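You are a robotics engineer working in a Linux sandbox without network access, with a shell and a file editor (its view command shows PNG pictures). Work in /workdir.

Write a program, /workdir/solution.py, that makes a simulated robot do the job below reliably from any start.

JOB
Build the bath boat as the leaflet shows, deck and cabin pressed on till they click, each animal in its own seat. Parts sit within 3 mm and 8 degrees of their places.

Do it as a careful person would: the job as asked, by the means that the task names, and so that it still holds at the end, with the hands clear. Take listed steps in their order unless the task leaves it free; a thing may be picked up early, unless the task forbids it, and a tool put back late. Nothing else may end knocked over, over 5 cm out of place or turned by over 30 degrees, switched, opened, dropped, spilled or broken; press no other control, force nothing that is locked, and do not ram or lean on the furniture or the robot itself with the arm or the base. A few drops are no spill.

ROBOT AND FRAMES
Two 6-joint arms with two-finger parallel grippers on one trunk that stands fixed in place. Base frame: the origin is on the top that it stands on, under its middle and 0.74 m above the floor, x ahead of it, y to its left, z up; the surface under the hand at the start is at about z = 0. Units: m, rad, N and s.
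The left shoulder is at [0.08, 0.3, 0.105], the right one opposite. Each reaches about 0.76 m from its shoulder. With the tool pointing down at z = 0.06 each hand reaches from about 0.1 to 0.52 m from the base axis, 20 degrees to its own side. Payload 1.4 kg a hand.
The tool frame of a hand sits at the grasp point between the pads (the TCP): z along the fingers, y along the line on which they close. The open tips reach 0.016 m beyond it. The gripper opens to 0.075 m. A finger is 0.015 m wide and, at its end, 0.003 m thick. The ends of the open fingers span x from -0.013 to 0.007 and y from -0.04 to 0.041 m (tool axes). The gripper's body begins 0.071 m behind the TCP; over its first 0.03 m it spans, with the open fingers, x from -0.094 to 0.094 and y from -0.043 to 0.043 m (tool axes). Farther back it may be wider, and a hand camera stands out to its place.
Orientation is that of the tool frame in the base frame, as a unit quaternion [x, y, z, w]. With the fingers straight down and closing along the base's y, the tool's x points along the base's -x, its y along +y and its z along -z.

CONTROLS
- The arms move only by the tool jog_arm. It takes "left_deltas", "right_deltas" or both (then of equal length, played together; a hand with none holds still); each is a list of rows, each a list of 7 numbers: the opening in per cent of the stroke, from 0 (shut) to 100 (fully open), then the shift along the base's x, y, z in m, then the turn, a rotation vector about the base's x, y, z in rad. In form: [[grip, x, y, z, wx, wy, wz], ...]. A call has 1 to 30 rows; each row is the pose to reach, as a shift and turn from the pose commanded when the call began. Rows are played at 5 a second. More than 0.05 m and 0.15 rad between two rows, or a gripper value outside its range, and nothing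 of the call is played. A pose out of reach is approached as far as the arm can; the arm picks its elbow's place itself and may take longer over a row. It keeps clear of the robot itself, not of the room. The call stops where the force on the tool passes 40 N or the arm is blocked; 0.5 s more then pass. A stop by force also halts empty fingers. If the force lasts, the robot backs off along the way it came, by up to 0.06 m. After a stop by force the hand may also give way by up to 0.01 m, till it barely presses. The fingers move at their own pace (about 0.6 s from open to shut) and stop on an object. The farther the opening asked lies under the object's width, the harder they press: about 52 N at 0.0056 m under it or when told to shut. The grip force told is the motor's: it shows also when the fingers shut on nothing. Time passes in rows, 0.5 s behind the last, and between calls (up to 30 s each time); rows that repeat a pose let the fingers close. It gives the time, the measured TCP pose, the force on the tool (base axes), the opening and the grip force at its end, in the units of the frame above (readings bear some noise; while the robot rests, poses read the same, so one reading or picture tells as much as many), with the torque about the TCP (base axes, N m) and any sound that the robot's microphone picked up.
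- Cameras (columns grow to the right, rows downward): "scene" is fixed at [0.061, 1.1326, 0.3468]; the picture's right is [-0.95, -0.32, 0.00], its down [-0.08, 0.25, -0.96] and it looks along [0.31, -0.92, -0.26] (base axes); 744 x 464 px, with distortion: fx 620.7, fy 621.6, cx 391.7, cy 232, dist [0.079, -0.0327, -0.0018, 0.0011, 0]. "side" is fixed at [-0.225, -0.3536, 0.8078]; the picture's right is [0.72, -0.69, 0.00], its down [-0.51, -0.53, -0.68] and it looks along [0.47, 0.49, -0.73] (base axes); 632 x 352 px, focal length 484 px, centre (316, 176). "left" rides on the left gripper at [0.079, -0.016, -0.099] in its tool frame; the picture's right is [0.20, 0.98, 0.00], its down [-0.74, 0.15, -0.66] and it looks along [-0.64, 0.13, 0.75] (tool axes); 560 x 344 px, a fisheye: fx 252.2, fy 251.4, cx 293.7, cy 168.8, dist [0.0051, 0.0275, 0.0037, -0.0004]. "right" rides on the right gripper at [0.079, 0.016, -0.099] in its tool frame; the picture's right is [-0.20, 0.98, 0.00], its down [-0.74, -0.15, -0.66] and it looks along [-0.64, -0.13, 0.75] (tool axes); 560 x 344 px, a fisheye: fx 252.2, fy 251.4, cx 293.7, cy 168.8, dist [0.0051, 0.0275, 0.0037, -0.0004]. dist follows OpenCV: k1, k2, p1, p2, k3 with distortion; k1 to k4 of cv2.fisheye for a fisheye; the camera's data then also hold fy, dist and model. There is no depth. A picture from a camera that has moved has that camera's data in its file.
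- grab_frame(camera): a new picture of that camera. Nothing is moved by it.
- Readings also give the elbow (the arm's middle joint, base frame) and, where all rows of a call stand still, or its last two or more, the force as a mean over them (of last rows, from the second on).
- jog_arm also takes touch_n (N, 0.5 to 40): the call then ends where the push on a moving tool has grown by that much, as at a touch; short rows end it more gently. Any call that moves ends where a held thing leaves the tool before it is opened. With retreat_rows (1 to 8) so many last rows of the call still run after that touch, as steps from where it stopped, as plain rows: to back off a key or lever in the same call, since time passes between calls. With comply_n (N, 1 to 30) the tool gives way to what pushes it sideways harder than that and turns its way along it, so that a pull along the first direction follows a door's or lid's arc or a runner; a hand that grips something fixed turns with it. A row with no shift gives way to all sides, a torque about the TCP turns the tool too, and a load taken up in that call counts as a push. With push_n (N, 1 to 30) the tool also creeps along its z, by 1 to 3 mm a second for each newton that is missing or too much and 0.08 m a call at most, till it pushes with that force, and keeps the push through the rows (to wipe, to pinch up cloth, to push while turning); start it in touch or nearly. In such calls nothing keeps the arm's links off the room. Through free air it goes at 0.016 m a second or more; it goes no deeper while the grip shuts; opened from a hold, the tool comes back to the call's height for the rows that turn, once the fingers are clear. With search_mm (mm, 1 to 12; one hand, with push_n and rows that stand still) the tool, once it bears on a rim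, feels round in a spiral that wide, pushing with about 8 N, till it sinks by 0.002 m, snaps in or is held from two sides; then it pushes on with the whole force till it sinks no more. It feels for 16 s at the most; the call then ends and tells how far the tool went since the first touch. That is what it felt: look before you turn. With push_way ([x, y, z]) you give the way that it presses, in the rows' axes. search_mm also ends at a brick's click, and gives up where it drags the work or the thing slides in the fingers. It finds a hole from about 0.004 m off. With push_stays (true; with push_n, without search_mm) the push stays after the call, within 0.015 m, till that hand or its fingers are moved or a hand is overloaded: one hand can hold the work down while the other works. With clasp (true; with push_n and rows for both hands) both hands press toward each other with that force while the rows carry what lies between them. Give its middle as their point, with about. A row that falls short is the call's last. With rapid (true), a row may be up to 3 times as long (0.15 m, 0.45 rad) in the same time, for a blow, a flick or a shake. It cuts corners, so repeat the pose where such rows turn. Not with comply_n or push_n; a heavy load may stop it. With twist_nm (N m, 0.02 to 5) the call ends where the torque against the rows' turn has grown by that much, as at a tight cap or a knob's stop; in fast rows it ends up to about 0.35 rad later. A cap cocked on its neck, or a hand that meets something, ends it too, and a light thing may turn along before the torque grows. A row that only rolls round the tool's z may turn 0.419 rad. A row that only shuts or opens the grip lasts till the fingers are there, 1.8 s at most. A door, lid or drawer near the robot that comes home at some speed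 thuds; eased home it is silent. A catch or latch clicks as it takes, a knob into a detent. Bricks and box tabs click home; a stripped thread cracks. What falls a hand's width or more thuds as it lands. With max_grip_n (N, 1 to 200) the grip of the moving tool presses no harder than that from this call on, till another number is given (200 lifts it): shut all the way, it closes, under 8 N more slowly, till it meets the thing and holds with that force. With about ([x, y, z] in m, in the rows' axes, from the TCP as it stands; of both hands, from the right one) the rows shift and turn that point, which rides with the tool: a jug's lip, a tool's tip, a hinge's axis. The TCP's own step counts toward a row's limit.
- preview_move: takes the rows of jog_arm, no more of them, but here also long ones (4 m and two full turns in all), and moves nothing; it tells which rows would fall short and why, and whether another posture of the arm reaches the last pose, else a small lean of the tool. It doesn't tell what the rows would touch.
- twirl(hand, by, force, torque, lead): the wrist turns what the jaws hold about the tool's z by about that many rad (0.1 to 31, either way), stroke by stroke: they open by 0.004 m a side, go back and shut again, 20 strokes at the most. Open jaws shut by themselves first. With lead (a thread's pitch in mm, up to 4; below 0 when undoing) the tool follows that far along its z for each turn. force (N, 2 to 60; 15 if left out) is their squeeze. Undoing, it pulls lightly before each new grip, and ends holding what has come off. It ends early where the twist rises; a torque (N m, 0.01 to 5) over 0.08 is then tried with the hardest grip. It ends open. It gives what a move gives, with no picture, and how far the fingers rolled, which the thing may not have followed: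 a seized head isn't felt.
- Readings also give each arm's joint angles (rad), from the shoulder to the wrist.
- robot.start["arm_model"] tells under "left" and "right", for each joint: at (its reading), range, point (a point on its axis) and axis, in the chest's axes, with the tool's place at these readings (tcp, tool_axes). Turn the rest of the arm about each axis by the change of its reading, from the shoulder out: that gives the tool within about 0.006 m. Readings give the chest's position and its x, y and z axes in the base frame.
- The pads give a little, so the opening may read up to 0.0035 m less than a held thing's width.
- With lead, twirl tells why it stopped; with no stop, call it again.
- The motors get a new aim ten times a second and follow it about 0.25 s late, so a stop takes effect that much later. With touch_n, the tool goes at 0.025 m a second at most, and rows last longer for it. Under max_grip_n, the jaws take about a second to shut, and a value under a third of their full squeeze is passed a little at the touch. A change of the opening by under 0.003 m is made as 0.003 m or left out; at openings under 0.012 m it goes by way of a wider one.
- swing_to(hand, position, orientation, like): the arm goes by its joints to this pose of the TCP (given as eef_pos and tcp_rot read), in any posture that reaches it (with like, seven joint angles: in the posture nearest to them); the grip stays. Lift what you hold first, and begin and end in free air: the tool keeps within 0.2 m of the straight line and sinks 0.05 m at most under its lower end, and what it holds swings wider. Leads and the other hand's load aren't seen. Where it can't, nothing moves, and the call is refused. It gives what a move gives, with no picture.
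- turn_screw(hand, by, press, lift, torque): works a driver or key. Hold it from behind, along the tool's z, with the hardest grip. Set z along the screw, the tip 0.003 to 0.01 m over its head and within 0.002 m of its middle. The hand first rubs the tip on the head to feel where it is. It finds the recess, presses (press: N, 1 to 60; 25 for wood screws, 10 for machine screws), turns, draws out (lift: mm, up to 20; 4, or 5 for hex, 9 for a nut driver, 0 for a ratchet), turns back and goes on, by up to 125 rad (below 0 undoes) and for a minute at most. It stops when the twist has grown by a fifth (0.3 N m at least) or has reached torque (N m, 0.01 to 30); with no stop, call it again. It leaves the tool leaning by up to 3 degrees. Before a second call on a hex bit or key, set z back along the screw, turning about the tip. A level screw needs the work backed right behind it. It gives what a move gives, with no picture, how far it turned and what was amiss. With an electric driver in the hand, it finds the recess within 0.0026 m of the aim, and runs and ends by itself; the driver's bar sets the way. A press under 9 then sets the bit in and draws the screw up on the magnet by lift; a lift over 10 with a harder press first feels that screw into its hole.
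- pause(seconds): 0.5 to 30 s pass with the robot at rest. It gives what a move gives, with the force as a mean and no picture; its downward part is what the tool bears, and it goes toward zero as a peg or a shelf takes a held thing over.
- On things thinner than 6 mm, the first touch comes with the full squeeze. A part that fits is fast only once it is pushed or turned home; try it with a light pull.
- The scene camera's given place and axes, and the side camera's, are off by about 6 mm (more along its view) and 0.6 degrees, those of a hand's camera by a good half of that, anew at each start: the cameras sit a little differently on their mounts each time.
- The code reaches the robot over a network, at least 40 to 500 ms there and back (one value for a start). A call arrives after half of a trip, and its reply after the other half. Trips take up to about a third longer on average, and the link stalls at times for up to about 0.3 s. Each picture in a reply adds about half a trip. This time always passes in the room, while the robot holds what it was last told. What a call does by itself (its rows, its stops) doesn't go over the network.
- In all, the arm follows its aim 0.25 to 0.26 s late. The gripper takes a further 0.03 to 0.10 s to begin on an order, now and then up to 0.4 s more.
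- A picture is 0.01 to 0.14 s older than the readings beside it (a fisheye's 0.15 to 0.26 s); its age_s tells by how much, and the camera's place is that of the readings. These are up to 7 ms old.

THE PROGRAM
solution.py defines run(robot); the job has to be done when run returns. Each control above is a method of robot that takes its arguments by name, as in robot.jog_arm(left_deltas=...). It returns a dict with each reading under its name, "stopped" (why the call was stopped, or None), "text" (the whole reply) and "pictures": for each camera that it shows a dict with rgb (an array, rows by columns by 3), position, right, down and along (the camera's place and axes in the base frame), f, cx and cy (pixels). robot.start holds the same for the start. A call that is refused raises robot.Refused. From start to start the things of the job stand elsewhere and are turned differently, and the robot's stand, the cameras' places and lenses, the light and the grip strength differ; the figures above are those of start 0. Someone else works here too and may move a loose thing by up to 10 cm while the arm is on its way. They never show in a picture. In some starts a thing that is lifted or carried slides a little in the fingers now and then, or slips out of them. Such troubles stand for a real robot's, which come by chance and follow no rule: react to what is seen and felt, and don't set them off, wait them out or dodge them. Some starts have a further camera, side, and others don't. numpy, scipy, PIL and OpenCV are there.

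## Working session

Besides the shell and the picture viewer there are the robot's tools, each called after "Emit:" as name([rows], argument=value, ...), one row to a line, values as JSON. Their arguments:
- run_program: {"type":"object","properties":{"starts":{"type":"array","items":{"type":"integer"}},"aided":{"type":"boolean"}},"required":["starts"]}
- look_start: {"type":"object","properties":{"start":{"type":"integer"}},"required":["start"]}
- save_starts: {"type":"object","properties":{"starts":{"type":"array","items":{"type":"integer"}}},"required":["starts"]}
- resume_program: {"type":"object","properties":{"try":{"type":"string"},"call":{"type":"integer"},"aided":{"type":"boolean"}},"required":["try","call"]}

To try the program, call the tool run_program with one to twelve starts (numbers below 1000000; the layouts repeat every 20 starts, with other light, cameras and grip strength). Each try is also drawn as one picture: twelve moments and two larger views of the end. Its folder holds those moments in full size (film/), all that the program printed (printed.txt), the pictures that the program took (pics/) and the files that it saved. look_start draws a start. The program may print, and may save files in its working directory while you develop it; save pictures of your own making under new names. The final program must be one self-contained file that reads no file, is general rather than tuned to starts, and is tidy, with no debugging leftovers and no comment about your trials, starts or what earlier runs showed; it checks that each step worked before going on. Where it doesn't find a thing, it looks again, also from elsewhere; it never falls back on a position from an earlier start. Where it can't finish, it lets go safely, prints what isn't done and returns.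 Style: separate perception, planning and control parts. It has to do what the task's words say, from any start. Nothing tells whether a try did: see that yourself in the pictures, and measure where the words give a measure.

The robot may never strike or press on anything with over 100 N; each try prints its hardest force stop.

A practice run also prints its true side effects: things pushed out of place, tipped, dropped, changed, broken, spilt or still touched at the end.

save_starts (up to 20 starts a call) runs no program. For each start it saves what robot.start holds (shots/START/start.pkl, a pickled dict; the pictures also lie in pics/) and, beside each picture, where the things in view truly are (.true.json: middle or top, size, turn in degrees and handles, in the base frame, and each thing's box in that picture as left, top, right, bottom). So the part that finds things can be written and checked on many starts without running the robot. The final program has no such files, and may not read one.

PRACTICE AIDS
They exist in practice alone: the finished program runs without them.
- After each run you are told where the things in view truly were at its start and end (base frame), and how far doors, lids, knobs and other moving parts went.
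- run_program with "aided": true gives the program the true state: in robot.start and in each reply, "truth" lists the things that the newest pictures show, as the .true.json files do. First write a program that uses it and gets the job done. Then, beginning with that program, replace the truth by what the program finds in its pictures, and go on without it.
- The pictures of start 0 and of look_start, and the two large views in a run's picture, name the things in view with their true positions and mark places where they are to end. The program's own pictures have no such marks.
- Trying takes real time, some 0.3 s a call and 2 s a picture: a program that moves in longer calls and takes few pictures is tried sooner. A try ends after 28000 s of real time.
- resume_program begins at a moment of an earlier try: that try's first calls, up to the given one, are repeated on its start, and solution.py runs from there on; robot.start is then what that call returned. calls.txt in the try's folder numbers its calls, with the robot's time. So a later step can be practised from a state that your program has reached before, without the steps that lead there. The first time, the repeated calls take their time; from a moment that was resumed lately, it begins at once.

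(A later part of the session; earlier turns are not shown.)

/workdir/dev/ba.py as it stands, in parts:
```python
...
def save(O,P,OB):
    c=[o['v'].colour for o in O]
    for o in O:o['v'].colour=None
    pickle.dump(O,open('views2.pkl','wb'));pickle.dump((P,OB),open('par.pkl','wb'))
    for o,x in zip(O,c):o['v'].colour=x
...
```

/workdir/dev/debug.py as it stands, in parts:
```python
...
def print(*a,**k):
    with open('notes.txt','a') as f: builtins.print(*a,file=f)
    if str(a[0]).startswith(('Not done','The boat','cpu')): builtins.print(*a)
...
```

View /workdir/dev/m315.png

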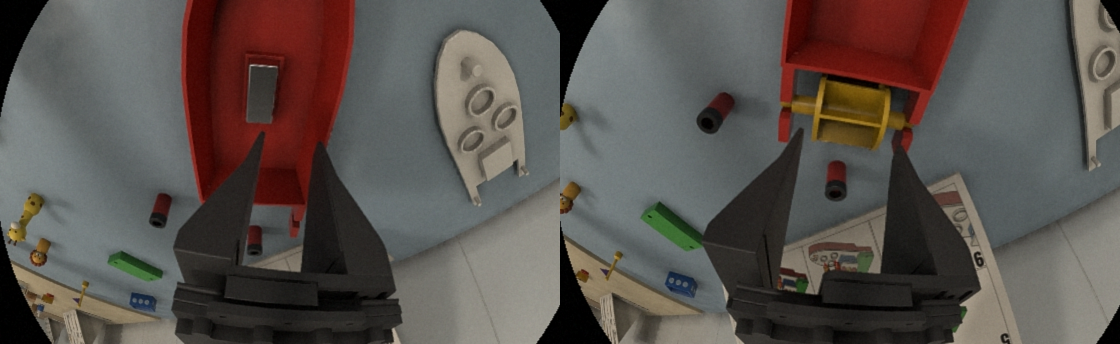

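Emit:
run_program(starts=[320,321,322,323,324])

```text
start 320: the program ran to its end; ended at 1133 s after 509 calls; force stops 0; side effects: none; picture: runs/054_start320/film.png
truly, at the start (base frame, m): boat hull middle [0.333, 0.373, 0.02], turned 91.0 degrees; ballast weight middle [0.497, 0.14, 0.008], turned 137.0 degrees; paddle wheel middle [0.303, 0.645, 0.022], turned -134.0 degrees; wheel hood middle [0.299, -0.211, 0.008], turned 70.0 degrees; cabin roof middle [0.13, 0.501, 0.012], turned -113.0 degrees; boat funnel middle [0.415, 0.322, 0.017], turned -146.0 degrees; boat funnel middle [0.244, 0.216, 0.017], turned 137.0 degrees; flag mast middle [0.14, 0.248, 0.034], turned 21.0 degrees; toy lifebuoy middle [0.445, 0.228, 0.005], turned 14.0 degrees; toy lion middle [0.367, 0.022, 0.026], turned 24.0 degrees; toy giraffe middle [0.371, 0.17, 0.035], turned -10.0 degrees; toy fox middle [0.434, -0.014, 0.027], turned 153.0 degrees; boat deck middle [0.476, 0.501, 0.013], turned -92.0 degrees; boat cabin middle [0.462, -0.08, 0.017], turned 89.0 degrees; boat leaflet middle [0.66, 0.348, 0.133], turned -90.0 degrees
truly, at the end (base frame, m): boat hull middle [0.226, 0.02, 0.02], turned 62.0 degrees; ballast weight middle [0.231, 0.03, 0.012], turned 62.0 degrees; paddle wheel middle [0.177, -0.075, 0.03], turned 62.0 degrees; wheel hood middle [0.176, -0.074, 0.053], turned -118.0 degrees; cabin roof middle [0.208, -0.014, 0.085], turned 62.0 degrees; boat funnel middle [0.198, -0.033, 0.102], turned 141.0 degrees; boat funnel middle [0.219, 0.006, 0.102], turned 102.0 degrees; flag mast middle [0.204, -0.02, 0.119], turned 60.0 degrees; toy lifebuoy middle [0.276, 0.114, 0.05], turned -28.0 degrees; toy lion middle [0.256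, 0.076, 0.071], turned 60.0 degrees; toy giraffe middle [0.218, 0.051, 0.08], turned 61.0 degrees; toy fox middle [0.257, 0.031, 0.072], turned 62.0 degrees; boat deck middle [0.226, 0.02, 0.048], turned 62.0 degrees; boat cabin middle [0.208, -0.014, 0.062], turned 62.0 degrees
At the hull: the hull isn't seen where it was.
At the fox: the fox doesn't sit right.
The boat is built.

start 321: the program ran to its end; ended at 1135 s after 549 calls; force stops 0; side effects: none; picture: runs/054_start321/film.png
truly, at the start (base frame, m): boat hull middle [0.331, -0.112, 0.02], turned -45.0 degrees; ballast weight middle [0.529, -0.089, 0.008], turned -106.0 degrees; paddle wheel middle [0.109, -0.049, 0.022], turned -33.0 degrees; wheel hood middle [0.506, -0.292, 0.008], turned 61.0 degrees; cabin roof middle [0.124, -0.171, 0.012], turned 108.0 degrees; boat funnel middle [0.701, -0.123, 0.017], turned -94.0 degrees; boat funnel middle [0.536, -0.205, 0.017], turned 84.0 degrees; flag mast middle [0.243, -0.144, 0.034], turned -120.0 degrees; toy lifebuoy middle [0.194, -0.229, 0.005], turned 129.0 degrees; toy lion middle [0.613, -0.288, 0.026], turned -46.0 degrees; toy giraffe middle [0.428, -0.094, 0.035], turned 112.0 degrees; toy fox middle [0.299, -0.282, 0.027], turned -2.0 degrees; boat deck middle [0.278, 0.119, 0.013], turned -44.0 degrees; boat cabin middle [0.484, -0.434, 0.017], turned -104.0 degrees; boat leaflet middle [0.558, 0.094, 0.133], turned -46.0 degrees
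truly, at the end (base frame, m): boat hull middle [0.345, -0.127, 0.02], turned 136.0 degrees; ballast weight middle [0.338, -0.119, 0.012], turned 136.0 degrees; paddle wheel middle [0.423, -0.201, 0.03], turned -44.0 degrees; wheel hood middle [0.423, -0.201, 0.053], turned 135.0 degrees; cabin roof middle [0.373, -0.153, 0.085], turned 136.0 degrees; boat funnel middle [0.358, -0.138, 0.102], turned -91.0 degrees; boat funnel middle [0.389, -0.169, 0.102], turned 82.0 degrees; flag mast middle [0.379, -0.159, 0.119], turned 136.0 degrees; toy lifebuoy middle [0.268, -0.053, 0.05], turned -164.0 degrees; toy lion middle [0.299, -0.083, 0.071], turned 137.0 degrees; toy giraffe middle [0.313, -0.126, 0.08], turned 135.0 degrees; toy fox middle [0.343, -0.094, 0.072], turned 133.0 degrees; boat deck middle [0.346, -0.127, 0.048], turned 136.0 degrees; boat cabin middle [0.373, -0.154, 0.062], turned -44.0 degrees
At the ballast: no grasp is in reach.
At the ballast: no grasp is in reach.
The boat is built.

start 322: the program ran to its end; ended at 1261 s after 555 calls; force stops 0; side effects: none; picture: runs/054_start322/film.png
truly, at the start (base frame, m): boat hull middle [0.404, 0.106, 0.02], turned -137.0 degrees; ballast weight middle [0.405, -0.226, 0.008], turned 57.0 degrees; paddle wheel middle [0.553, 0.272, 0.022], turned -70.0 degrees; wheel hood middle [0.167, -0.088, 0.008], turned -40.0 degrees; cabin roof middle [0.336, 0.412, 0.012], turned 22.0 degrees; boat funnel middle [0.263, 0.24, 0.017], turned -4.0 degrees; boat funnel middle [0.33, -0.263, 0.017], turned -159.0 degrees; flag mast middle [0.344, 0.196, 0.034], turned -164.0 degrees; toy lifebuoy middle [0.383, 0.34, 0.005], turned 139.0 degrees; toy lion middle [0.166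, 0.098, 0.026], turned -119.0 degrees; toy giraffe middle [0.207, -0.004, 0.035], turned 135.0 degrees; toy fox middle [0.186, 0.155, 0.027], turned 176.0 degrees; boat deck middle [0.627, 0.15, 0.013], turned -134.0 degrees; boat cabin middle [0.438, -0.062, 0.017], turned 83.0 degrees; boat leaflet middle [0.657, -0.078, 0.133], turned -133.0 degrees
truly, at the end (base frame, m): boat hull middle [0.321, -0.058, 0.02], turned 75.0 degrees; ballast weight middle [0.325, -0.048, 0.012], turned 75.0 degrees; paddle wheel middle [0.293, -0.162, 0.03], turned -105.0 degrees; wheel hood middle [0.294, -0.162, 0.053], turned -104.0 degrees; cabin roof middle [0.311, -0.095, 0.085], turned -105.0 degrees; boat funnel middle [0.306, -0.116, 0.102], turned -92.0 degrees; boat funnel middle [0.317, -0.074, 0.102], turned -128.0 degrees; flag mast middle [0.309, -0.103, 0.119], turned 75.0 degrees; toy lifebuoy middle [0.349, 0.044, 0.05], turned 150.0 degrees; toy lion middle [0.338, 0.004, 0.071], turned 75.0 degrees; toy giraffe middle [0.307, -0.029, 0.08], turned 79.0 degrees; toy fox middle [0.349, -0.04, 0.072], turned 74.0 degrees; boat deck middle [0.321, -0.059, 0.048], turned 75.0 degrees; boat cabin middle [0.312, -0.095, 0.062], turned 75.0 degrees
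At the deck: the hull isn't seen where it was.
At the deck: the hull isn't seen where it was.
At the deck: the hull isn't seen where it was.
The boat is built.

start 323: the program ran to its end; ended at 1115 s after 451 calls; force stops 0; side effects: none; picture: runs/054_start323/film.png
truly, at the start (base frame, m): boat hull middle [0.394, 0.159, 0.02], turned -135.0 degrees; ballast weight middle [0.337, -0.009, 0.008], turned 22.0 degrees; paddle wheel middle [0.412, 0.343, 0.022], turned 143.0 degrees; wheel hood middle [0.216, -0.045, 0.008], turned 22.0 degrees; cabin roof middle [0.303, 0.27, 0.012], turned 108.0 degrees; boat funnel middle [0.464, 0.008, 0.017], turned -88.0 degrees; boat funnel middle [0.421, 0.031, 0.017], turned 15.0 degrees; toy lifebuoy middle [0.589, 0.392, 0.005], turned -26.0 degrees; toy lion middle [0.029, -0.161, 0.026], turned -112.0 degrees; toy giraffe middle [0.288, -0.158, 0.035], turned -113.0 degrees; toy fox middle [0.23, 0.232, 0.027], turned -176.0 degrees; boat deck middle [0.613, 0.209, 0.013], turned -135.0 degrees; boat cabin middle [0.125, 0.1, 0.017], turned 1.0 degrees; boat leaflet middle [0.601, -0.033, 0.133], turned -135.0 degrees
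truly, at the end (base frame, m): boat hull middle [0.397, 0.155, 0.02], turned -134.0 degrees; ballast weight middle [0.389, 0.147, 0.012], turned 46.0 degrees; paddle wheel middle [0.471, 0.232, 0.03], turned -134.0 degrees; wheel hood middle [0.471, 0.233, 0.053], turned 46.0 degrees; cabin roof middle [0.423, 0.183, 0.085], turned -134.0 degrees; boat funnel middle [0.409, 0.167, 0.102], turned -17.0 degrees; boat funnel middle [0.439, 0.199, 0.102], turned 37.0 degrees; flag mast middle [0.429, 0.189, 0.119], turned -134.0 degrees; toy lifebuoy middle [0.323, 0.079, 0.05], turned -74.0 degrees; toy lion middle [0.353, 0.11, 0.071], turned -134.0 degrees; toy giraffe middle [0.395, 0.123, 0.08], turned -136.0 degrees; toy fox middle [0.365, 0.152, 0.072], turned -134.0 degrees; boat deck middle [0.397, 0.156, 0.048], turned -134.0 degrees; boat cabin middle [0.423, 0.183, 0.062], turned 46.0 degrees
At the fore funnel: the fore funnel isn't seen where it was.
The boat is built.

start 324: the program ran to its end; ended at 1175 s after 569 calls; force stops 0; side effects: none; picture: runs/054_start324/film.png
truly, at the start (base frame, m): boat hull middle [0.377, 0.138, 0.02], turned -131.0 degrees; ballast weight middle [0.254, 0.252, 0.008], turned -139.0 degrees; paddle wheel middle [0.537, 0.391, 0.022], turned -84.0 degrees; wheel hood middle [0.204, 0.028, 0.008], turned 59.0 degrees; cabin roof middle [0.344, 0.403, 0.012], turned 134.0 degrees; boat funnel middle [0.263, 0.189, 0.017], turned 62.0 degrees; boat funnel middle [0.105, -0.124, 0.017], turned 48.0 degrees; flag mast middle [0.447, 0.308, 0.034], turned -141.0 degrees; toy lifebuoy middle [0.37, 0.322, 0.005], turned 106.0 degrees; toy lion middle [0.311, -0.195, 0.026], turned -113.0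 degrees; toy giraffe middle [0.087, 0.108, 0.035], turned 62.0 degrees; toy fox middle [0.257, -0.132, 0.027], turned -19.0 degrees; boat deck middle [0.613, 0.209, 0.013], turned -135.0 degrees; boat cabin middle [0.29, -0.062, 0.017], turned -153.0 degrees; boat leaflet middle [0.612, -0.02, 0.133], turned -135.0 degrees
truly, at the end (base frame, m): boat hull middle [0.364, 0.15, 0.02], turned 92.0 degrees; ballast weight middle [0.364, 0.16, 0.012], turned 92.0 degrees; paddle wheel middle [0.368, 0.042, 0.03], turned 92.0 degrees; wheel hood middle [0.368, 0.043, 0.053], turned 92.0 degrees; cabin roof middle [0.365, 0.111, 0.085], turned 92.0 degrees; boat funnel middle [0.366, 0.089, 0.102], turned 55.0 degrees; boat funnel middle [0.364, 0.133, 0.102], turned -93.0 degrees; flag mast middle [0.366, 0.102, 0.119], turned 94.0 degrees; toy lifebuoy middle [0.36, 0.256, 0.05], turned 77.0 degrees; toy lion middle [0.361, 0.213, 0.071], turned 92.0 degrees; toy giraffe middle [0.341, 0.173, 0.08], turned 93.0 degrees; toy fox middle [0.385, 0.174, 0.072], turned 93.0 degrees; boat deck middle [0.364, 0.149, 0.048], turned 92.0 degrees; boat cabin middle [0.365, 0.111, 0.062], turned 92.0 degrees
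At the fox: the fox doesn't sit right.
The boat is built.
```

View /workdir/runs/054_start321/film.png

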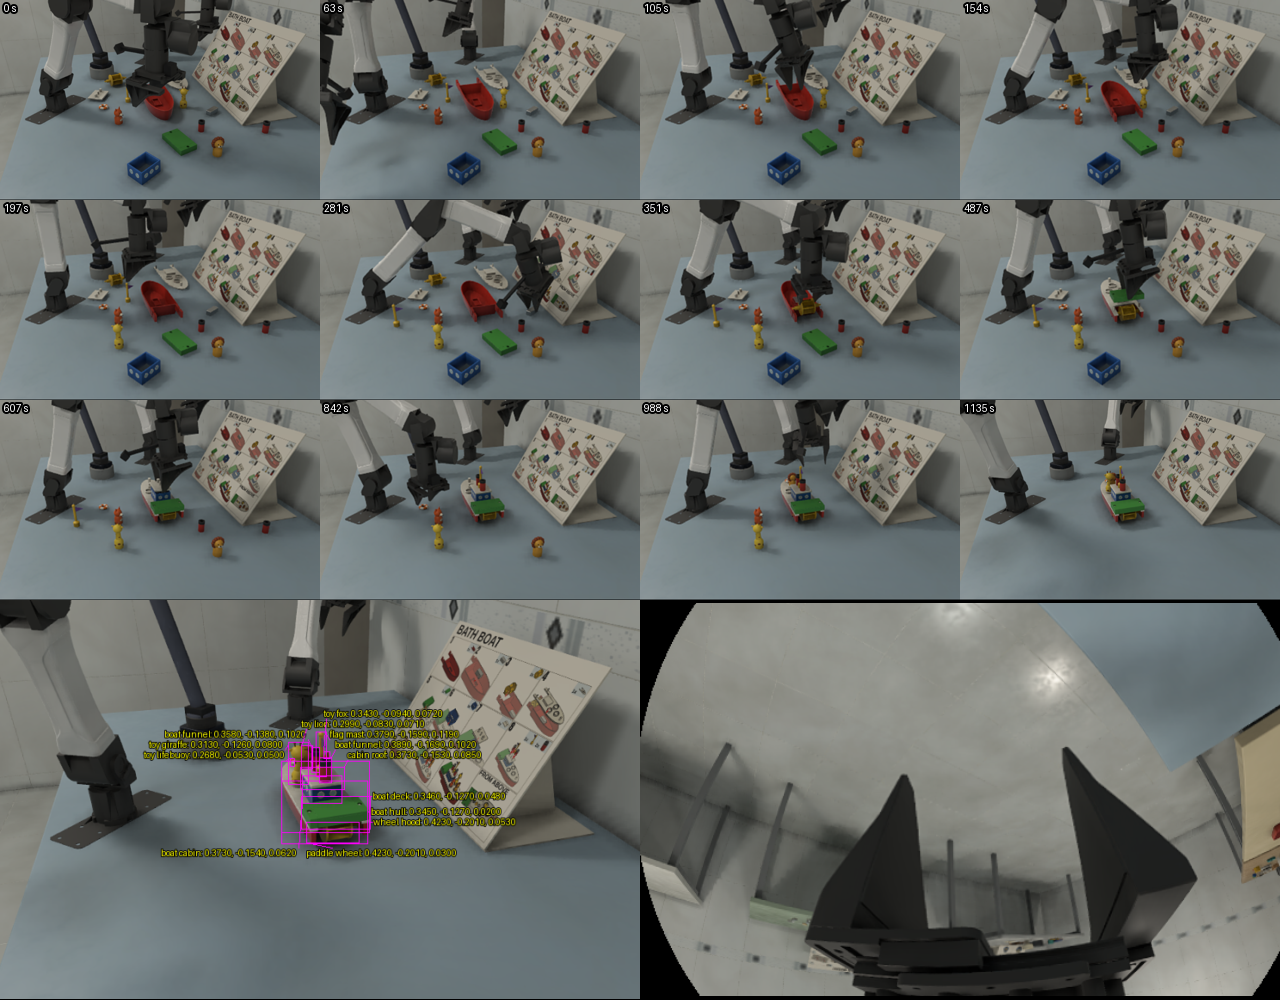

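View /workdir/runs/054_start322/film.png

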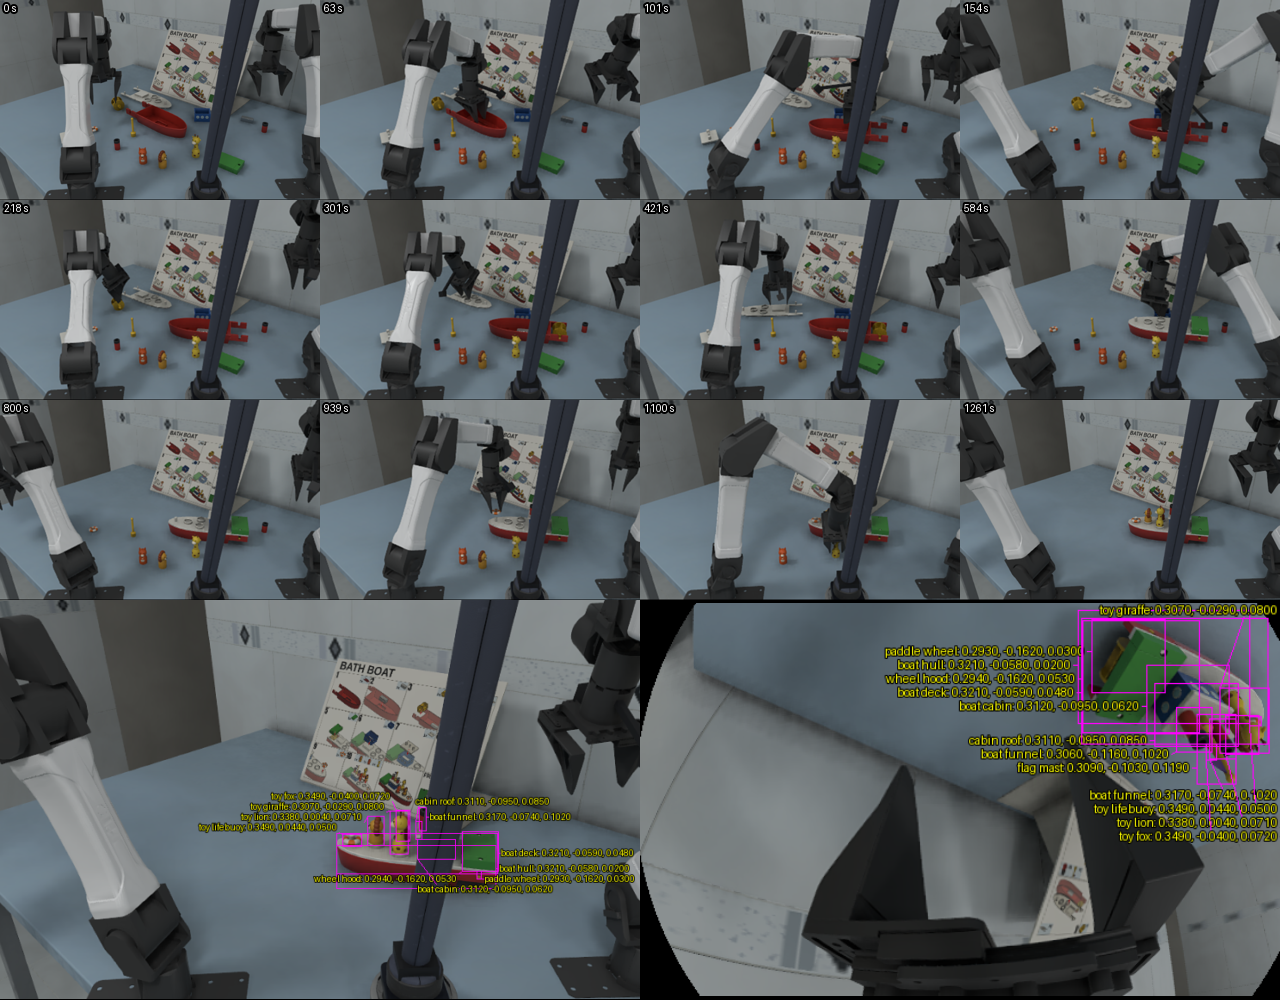

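Emit:
run_program(starts=[325,326,327,328,329])

```text
start 325: the program ran to its end; ended at 1014 s after 498 calls; force stops 0; side effects: none; picture: runs/055_start325/film.png
truly, at the start (base frame, m): boat hull middle [0.259, 0.146, 0.02], turned -43.0 degrees; ballast weight middle [0.303, -0.117, 0.008], turned -96.0 degrees; paddle wheel middle [0.267, 0.489, 0.022], turned -116.0 degrees; wheel hood middle [0.173, -0.188, 0.008], turned -44.0 degrees; cabin roof middle [0.505, 0.173, 0.012], turned 121.0 degrees; boat funnel middle [0.389, 0.238, 0.017], turned 62.0 degrees; boat funnel middle [0.226, 0.036, 0.017], turned -17.0 degrees; flag mast middle [0.034, -0.143, 0.034], turned 25.0 degrees; toy lifebuoy middle [0.348, 0.204, 0.005], turned 97.0 degrees; toy lion middle [0.41, 0.187, 0.026], turned 104.0 degrees; toy giraffe middle [0.47, 0.078, 0.035], turned 178.0 degrees; toy fox middle [0.086, -0.024, 0.027], turned 84.0 degrees; boat deck middle [0.589, 0.36, 0.013], turned -16.0 degrees; boat cabin middle [0.174, -0.05, 0.017], turned 11.0 degrees; boat leaflet middle [0.616, -0.026, 0.133], turned -132.0 degrees
truly, at the end (base frame, m): boat hull middle [0.325, 0.354, 0.02], turned -120.0 degrees; ballast weight middle [0.32, 0.345, 0.012], turned 60.0 degrees; paddle wheel middle [0.379, 0.447, 0.03], turned -120.0 degrees; wheel hood middle [0.379, 0.447, 0.053], turned 60.0 degrees; cabin roof middle [0.345, 0.387, 0.085], turned -121.0 degrees; boat funnel middle [0.356, 0.406, 0.102], turned 87.0 degrees; boat funnel middle [0.334, 0.368, 0.102], turned 66.0 degrees; flag mast middle [0.349, 0.394, 0.119], turned -121.0 degrees; toy lifebuoy middle [0.27, 0.262, 0.05], turned 104.0 degrees; toy lion middle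 [0.293, 0.299, 0.071], turned -120.0 degrees; toy giraffe middle [0.331, 0.323, 0.08], turned -122.0 degrees; toy fox middle [0.295, 0.344, 0.072], turned -121.0 degrees; boat deck middle [0.325, 0.355, 0.048], turned -121.0 degrees; boat cabin middle [0.345, 0.388, 0.062], turned 59.0 degrees
The boat is built.

start 326: the program ran to its end; ended at 1069 s after 532 calls; force stops 0; side effects: none; picture: runs/055_start326/film.png
truly, at the start (base frame, m): boat hull middle [0.388, 0.095, 0.02], turned -132.0 degrees; ballast weight middle [0.379, -0.083, 0.008], turned 61.0 degrees; paddle wheel middle [0.576, 0.277, 0.022], turned -117.0 degrees; wheel hood middle [0.168, -0.061, 0.008], turned 144.0 degrees; cabin roof middle [0.58, 0.43, 0.012], turned -65.0 degrees; boat funnel middle [0.361, -0.161, 0.017], turned -152.0 degrees; boat funnel middle [0.254, -0.244, 0.017], turned -51.0 degrees; flag mast middle [0.461, -0.009, 0.034], turned 168.0 degrees; toy lifebuoy middle [0.282, -0.1, 0.005], turned 58.0 degrees; toy lion middle [0.292, 0.137, 0.026], turned 68.0 degrees; toy giraffe middle [0.319, -0.246, 0.035], turned -78.0 degrees; toy fox middle [0.401, -0.282, 0.027], turned 40.0 degrees; boat deck middle [0.613, 0.138, 0.013], turned -135.0 degrees; boat cabin middle [0.136, 0.133, 0.017], turned 173.0 degrees; boat leaflet middle [0.591, -0.121, 0.133], turned -137.0 degrees
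truly, at the end (base frame, m): boat hull middle [0.334, 0.319, 0.02], turned 136.0 degrees; ballast weight middle [0.327, 0.327, 0.012], turned 136.0 degrees; paddle wheel middle [0.411, 0.245, 0.03], turned 136.0 degrees; wheel hood middle [0.411, 0.245, 0.053], turned -44.0 degrees; cabin roof middle [0.362, 0.292, 0.085], turned -43.0 degrees; boat funnel middle [0.378, 0.277, 0.102], turned -115.0 degrees; boat funnel middle [0.346, 0.307, 0.102], turned 18.0 degrees; flag mast middle [0.368, 0.287, 0.119], turned 137.0 degrees; toy lifebuoy middle [0.257, 0.393, 0.05], turned 136.0 degrees; toy lion middle [0.288, 0.363, 0.071], turned 136.0 degrees; toy giraffe middle [0.302, 0.32, 0.08], turned 136.0 degrees; toy fox middle [0.332, 0.351, 0.072], turned 135.0 degrees; boat deck middle [0.334, 0.319, 0.048], turned 136.0 degrees; boat cabin middle [0.362, 0.292, 0.062], turned 136.0 degrees
The boat is built.

start 327: the program ran to its end; ended at 1098 s after 495 calls; force stops 0; side effects: none; picture: runs/055_start327/film.png
truly, at the start (base frame, m): boat hull middle [0.382, 0.068, 0.02], turned -136.0 degrees; ballast weight middle [0.401, -0.045, 0.008], turned -52.0 degrees; paddle wheel middle [0.249, 0.118, 0.022], turned 145.0 degrees; wheel hood middle [0.324, -0.141, 0.008], turned -139.0 degrees; cabin roof middle [0.586, 0.373, 0.012], turned -179.0 degrees; boat funnel middle [0.088, 0.025, 0.017], turned -87.0 degrees; boat funnel middle [0.498, 0.184, 0.017], turned 159.0 degrees; flag mast middle [0.153, -0.11, 0.034], turned -50.0 degrees; toy lifebuoy middle [0.487, 0.323, 0.005], turned 135.0 degrees; toy lion middle [0.212, -0.068, 0.026], turned -69.0 degrees; toy giraffe middle [0.143, 0.225, 0.035], turned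 -152.0 degrees; toy fox middle [0.08, -0.039, 0.027], turned -71.0 degrees; boat deck middle [0.558, 0.065, 0.013], turned -139.0 degrees; boat cabin middle [-0.078, -0.114, 0.017], turned -170.0 degrees; boat leaflet middle [0.603, -0.135, 0.133], turned -136.0 degrees
truly, at the end (base frame, m): boat hull middle [0.343, 0.223, 0.02], turned -59.0 degrees; ballast weight middle [0.349, 0.214, 0.012], turned -59.0 degrees; paddle wheel middle [0.288, 0.315, 0.03], turned 121.0 degrees; wheel hood middle [0.288, 0.315, 0.053], turned -59.0 degrees; cabin roof middle [0.323, 0.256, 0.085], turned 120.0 degrees; boat funnel middle [0.334, 0.237, 0.102], turned 58.0 degrees; boat funnel middle [0.312, 0.275, 0.102], turned 167.0 degrees; flag mast middle [0.319, 0.263, 0.119], turned -60.0 degrees; toy lifebuoy middle [0.398, 0.132, 0.05], turned 121.0 degrees; toy lion middle [0.376, 0.169, 0.071], turned -60.0 degrees; toy giraffe middle [0.373, 0.214, 0.08], turned -59.0 degrees; toy fox middle [0.337, 0.191, 0.072], turned -56.0 degrees; boat deck middle [0.343, 0.223, 0.048], turned -59.0 degrees; boat cabin middle [0.324, 0.256, 0.062], turned 120.0 degrees
The boat is built.

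start 328: the program ran to its end; ended at 1291 s after 509 calls; force stops 0; side effects: none; picture: runs/055_start328/film.png
truly, at the start (base frame, m): boat hull middle [0.373, 0.135, 0.02], turned -135.0 degrees; ballast weight middle [0.277, -0.081, 0.008], turned -34.0 degrees; paddle wheel middle [0.303, 0.392, 0.022], turned -130.0 degrees; wheel hood middle [0.207, 0.147, 0.008], turned 43.0 degrees; cabin roof middle [0.739, 0.322, 0.012], turned -93.0 degrees; boat funnel middle [0.201, 0.281, 0.017], turned 58.0 degrees; boat funnel middle [0.235, -0.175, 0.017], turned -70.0 degrees; flag mast middle [0.291, 0.208, 0.034], turned 174.0 degrees; toy lifebuoy middle [0.237, -0.004, 0.005], turned 135.0 degrees; toy lion middle [0.058, -0.076, 0.026], turned 105.0 degrees; toy giraffe middle [0.186, 0.058, 0.035], turned -28.0 degrees; toy fox middle [0.172, -0.019, 0.027], turned -146.0 degrees; boat deck middle [0.456, 0.453, 0.013], turned 134.0 degrees; boat cabin middle [0.059, 0.09, 0.017], turned 119.0 degrees; boat leaflet middle [0.595, -0.021, 0.133], turned -142.0 degrees
truly, at the end (base frame, m): boat hull middle [0.377, 0.132, 0.02], turned -137.0 degrees; ballast weight middle [0.369, 0.124, 0.012], turned 43.0 degrees; paddle wheel middle [0.455, 0.205, 0.03], turned -137.0 degrees; wheel hood middle [0.456, 0.205, 0.053], turned 43.0 degrees; cabin roof middle [0.405, 0.158, 0.085], turned -137.0 degrees; boat funnel middle [0.389, 0.143, 0.102], turned -16.0 degrees; boat funnel middle [0.421, 0.173, 0.102], turned -14.0 degrees; flag mast middle [0.411, 0.163, 0.119], turned -137.0 degrees; toy lifebuoy middle [0.3, 0.06, 0.05], turned 148.0 degrees; toy lion middle [0.331, 0.088, 0.071], turned -137.0 degrees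; toy giraffe middle [0.374, 0.1, 0.08], turned -137.0 degrees; toy fox middle [0.345, 0.131, 0.072], turned -137.0 degrees; boat deck middle [0.377, 0.132, 0.048], turned -137.0 degrees; boat cabin middle [0.405, 0.158, 0.062], turned -137.0 degrees
At the roof: the roof isn't seen where it was.
At the lion: the right arm fell short.
The boat is built.

start 329: the program ran to its end; ended at 1334 s after 656 calls; force stops 0; side effects: none; picture: runs/055_start329/film.png
truly, at the start (base frame, m): boat hull middle [0.49, -0.066, 0.02], turned -180.0 degrees; ballast weight middle [0.143, -0.241, 0.008], turned -133.0 degrees; paddle wheel middle [0.695, -0.039, 0.022], turned 100.0 degrees; wheel hood middle [0.26, -0.183, 0.008], turned -90.0 degrees; cabin roof middle [0.729, 0.129, 0.012], turned -20.0 degrees; boat funnel middle [0.424, -0.194, 0.017], turned 170.0 degrees; boat funnel middle [0.346, -0.207, 0.017], turned 43.0 degrees; flag mast middle [0.43, 0.085, 0.034], turned 118.0 degrees; toy lifebuoy middle [0.525, 0.023, 0.005], turned 24.0 degrees; toy lion middle [0.375, 0.132, 0.026], turned 147.0 degrees; toy giraffe middle [0.006, -0.136, 0.035], turned 111.0 degrees; toy fox middle [0.217, 0.1, 0.027], turned 58.0 degrees; boat deck middle [0.682, -0.19, 0.013], turned 179.0 degrees; boat cabin middle [0.263, -0.018, 0.017], turned -158.0 degrees; boat leaflet middle [0.453, -0.363, 0.133], turned -179.0 degrees
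truly, at the end (base frame, m): boat hull middle [0.29, 0.199, 0.02], turned -165.0 degrees; ballast weight middle [0.28, 0.196, 0.012], turned -165.0 degrees; paddle wheel middle [0.394, 0.227, 0.03], turned 15.0 degrees; wheel hood middle [0.394, 0.226, 0.053], turned 15.0 degrees; cabin roof middle [0.328, 0.209, 0.085], turned 15.0 degrees; boat funnel middle [0.307, 0.203, 0.102], turned -153.0 degrees; boat funnel middle [0.349, 0.214, 0.102], turned 107.0 degrees; flag mast middle [0.336, 0.211, 0.119], turned -165.0 degrees; toy lifebuoy middle [0.187, 0.172, 0.05], turned 45.0 degrees; toy lion middle [0.229, 0.182, 0.071], turned -164.0 degrees; toy giraffe middle [0.272, 0.172, 0.08], turned -161.0 degrees; toy fox middle [0.261, 0.214, 0.072], turned -166.0 degrees; boat deck middle [0.291, 0.199, 0.048], turned -165.0 degrees; boat cabin middle [0.327, 0.209, 0.062], turned -165.0 degrees; boat leaflet middle [0.453, -0.363, 0.133], turned -179.0 degrees
At the wheel: the wheel isn't seen where it was.
At the wheel: the wheel isn't seen where it was.
At the wheel: the wheel isn't seen where it was.
At the wheel: the wheel isn't seen where it was.
At the wheel: the wheel isn't seen where it was.
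At the wheel: the wheel isn't seen where it was.
At the deck: the deck isn't seen where it was.
At the giraffe: the right arm fell short.
At the giraffe: the right arm finds no way.
At the fox: the fox doesn't sit right.
At the fox: the fox lies otherwise than planned for.
The boat is built.
```

```bash
cd /workdir; python3 - <<'E'
from PIL import Image, ImageDraw
import glob,re,os,json
d='runs/055_start329/pics/'
num=lambda f:int(os.path.basename(f).split('_')[0])
fs=sorted((f for f in glob.glob(d+'*.png') if 100<=num(f)<=270),key=num)
sel=[]
for f in fs:
    j=json.load(open(f[:-4]+'.json'))
    print(os.path.basename(f)[:-4],[round(v,2) for v in j['position']],end='; ')
    if j['position'][0]>0.4: sel.append(f)
fs=sel[:20]
W,H=400,246
n=len(fs);cols=4;rows=(n+cols-1)//cols
im=Image.new('RGB',(W*cols,H*rows))
for i,f in enumerate(fs):
    p=Image.open(f).convert('RGB').resize((W,H));ImageDraw.Draw(p).text((4,4),os.path.basename(f),fill=(255,255,0))
    im.paste(p,(W*(i%cols),H*(i//cols)))
im.save('/workdir/dev/m329.png');print(im.size)
E
```

```text
102_left [0.21, 0.15, 0.16]; 107_right [0.49, -0.05, 0.05]; 109_right [0.51, -0.05, 0.04]; 115_right [0.5, -0.05, 0.05]; 117_right [0.51, -0.05, 0.04]; 123_right [0.5, -0.05, 0.05]; 125_right [0.51, -0.05, 0.04]; 130_right [0.5, -0.05, 0.05]; 133_right [0.51, -0.05, 0.04]; 138_right [0.5, -0.05, 0.05]; 140_right [0.51, -0.05, 0.04]; 146_right [0.5, -0.05, 0.05]; 148_right [0.51, -0.05, 0.04]; 154_right [0.49, 0.07, 0.2]; 157_right [0.37, -0.05, 0.18]; 161_right [0.5, -0.05, 0.04]; 163_right [0.53, -0.07, 0.04]; 165_right [0.53, -0.06, 0.02]; 168_right [0.53, -0.06, 0.03]; 172_right [0.21, -0.11, 0.05]; 179_right [0.22, -0.13, 0.03]; 183_right [0.4, -0.24, 0.28]; 186_left [0.29, 0.19, 0.23]; 188_right [0.33, -0.09, 0.17];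 190_right [0.23, 0.02, 0.24]; 193_left [0.41, 0.26, 0.31]; 200_left [0.18, 0.1, 0.18]; 202_left [0.18, 0.1, 0.17]; 204_left [0.18, 0.1, 0.15]; 207_left [0.18, 0.1, 0.16]; 210_left [0.32, 0.19, 0.18]; 213_left [0.32, 0.19, 0.17]; 215_left [0.32, 0.19, 0.17]; 218_left [0.32, 0.19, 0.16]; 223_left [0.33, 0.19, 0.17]; 227_right [0.51, -0.18, 0.08]; 229_right [0.52, -0.18, 0.07]; 234_right [0.51, -0.14, 0.07]; 236_right [0.52, -0.15, 0.06]; 238_right [0.54, -0.15, 0.04]; 241_right [0.54, -0.15, 0.04]; 244_right [0.54, -0.15, 0.06]; 247_right [0.46, -0.2, 0.06]; 254_right [0.46, -0.21, 0.06]; 260_left [0.33, -0.08, 0.16]; 262_left [0.33, -0.08, 0.14]; 264_left [0.33, -0.08, 0.13]; 267_left [0.33, -0.08, 0.14]; (1600, 1230)
```

View /workdir/dev/m329.png

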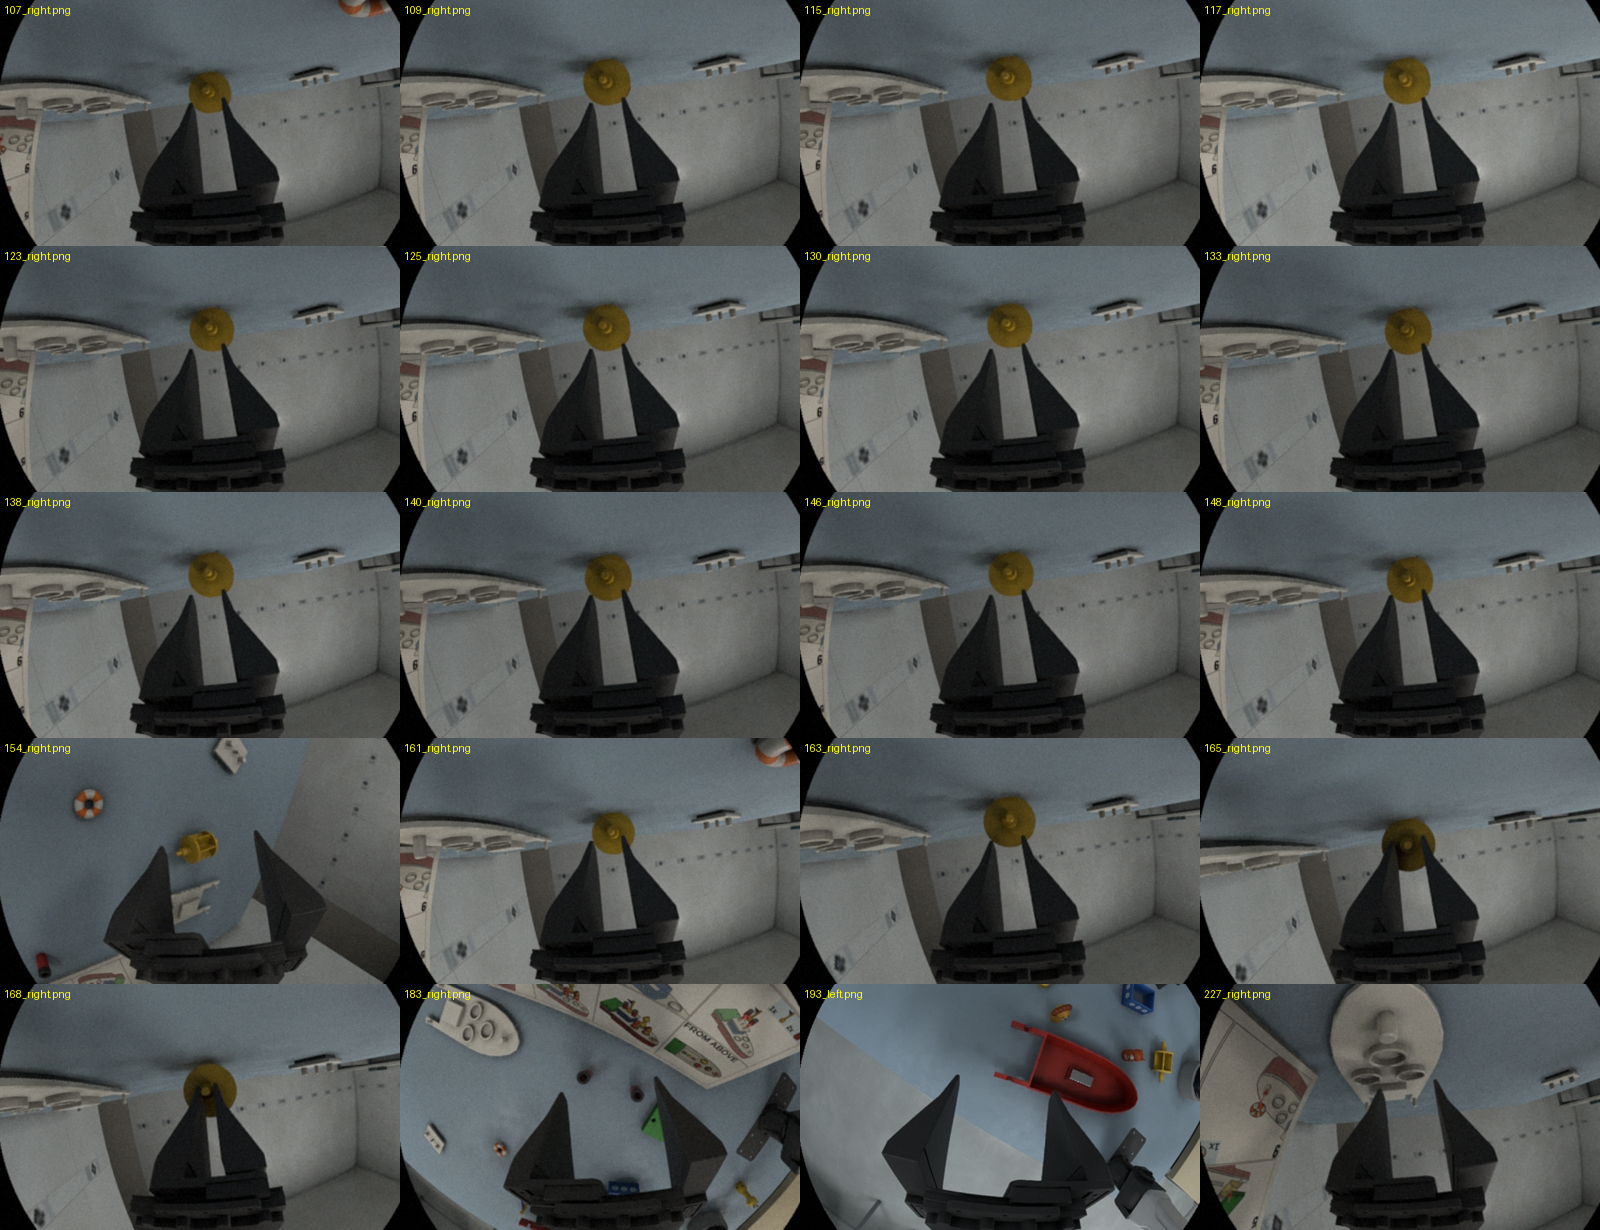

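```bash
cd /workdir; ls runs/055_start329/film runs/055_start328/film; sed -n 84,130p runs/055_start329/calls.txt | awk 'NR%5==1' | tr '\n' ';'; python3 - <<'E'
from PIL import Image, ImageDraw
import glob,os
rows=[]
im=Image.new('RGB',(1600,2*300))
for r,run in enumerate(['055_start329','055_start328']):
    fs=sorted(glob.glob(f'/workdir/runs/{run}/film/*.png'))
    fs=[fs[i] for i in ((0,3,4,5) if r==0 else (0,6,7,8))]
    for i,f in enumerate(fs):
        p=Image.open(f).convert('RGB');print(p.size)
        p=p.resize((400,int(400*p.size[1]/p.size[0])));ImageDraw.Draw(p).text((4,4),run+os.path.basename(f),fill=(255,255,0))
        im.paste(p,(400*i,300*r))
im.save('/workdir/dev/m329.png')
E
```

```text
runs/055_start328/film:
00_0s.png
01_76s.png
02_121s.png
03_153s.png
04_219s.png
05_302s.png
06_418s.png
07_589s.png
08_811s.png
09_951s.png
10_1111s.png
11_1291s.png

runs/055_start329/film:
00_0s.png
01_70s.png
02_107s.png
03_159s.png
04_232s.png
05_329s.png
06_418s.png
07_585s.png
08_816s.png
09_1008s.png
10_1179s.png
11_1334s.png
84 221.0 s grab_frame;89 232.2 s jog_arm;94 237.7 s jog_arm;99 247.9 s jog_arm;104 256.4 s jog_arm;109 262.0 s jog_arm;114 270.8 s grab_frame;119 279.3 s grab_frame;124 288.6 s jog_arm;129 301.4 s grab_frame;(640, 400)
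(640, 400)
(640, 400)
(640, 400)
(640, 400)
(640, 400)
(640, 400)
(640, 400)
```

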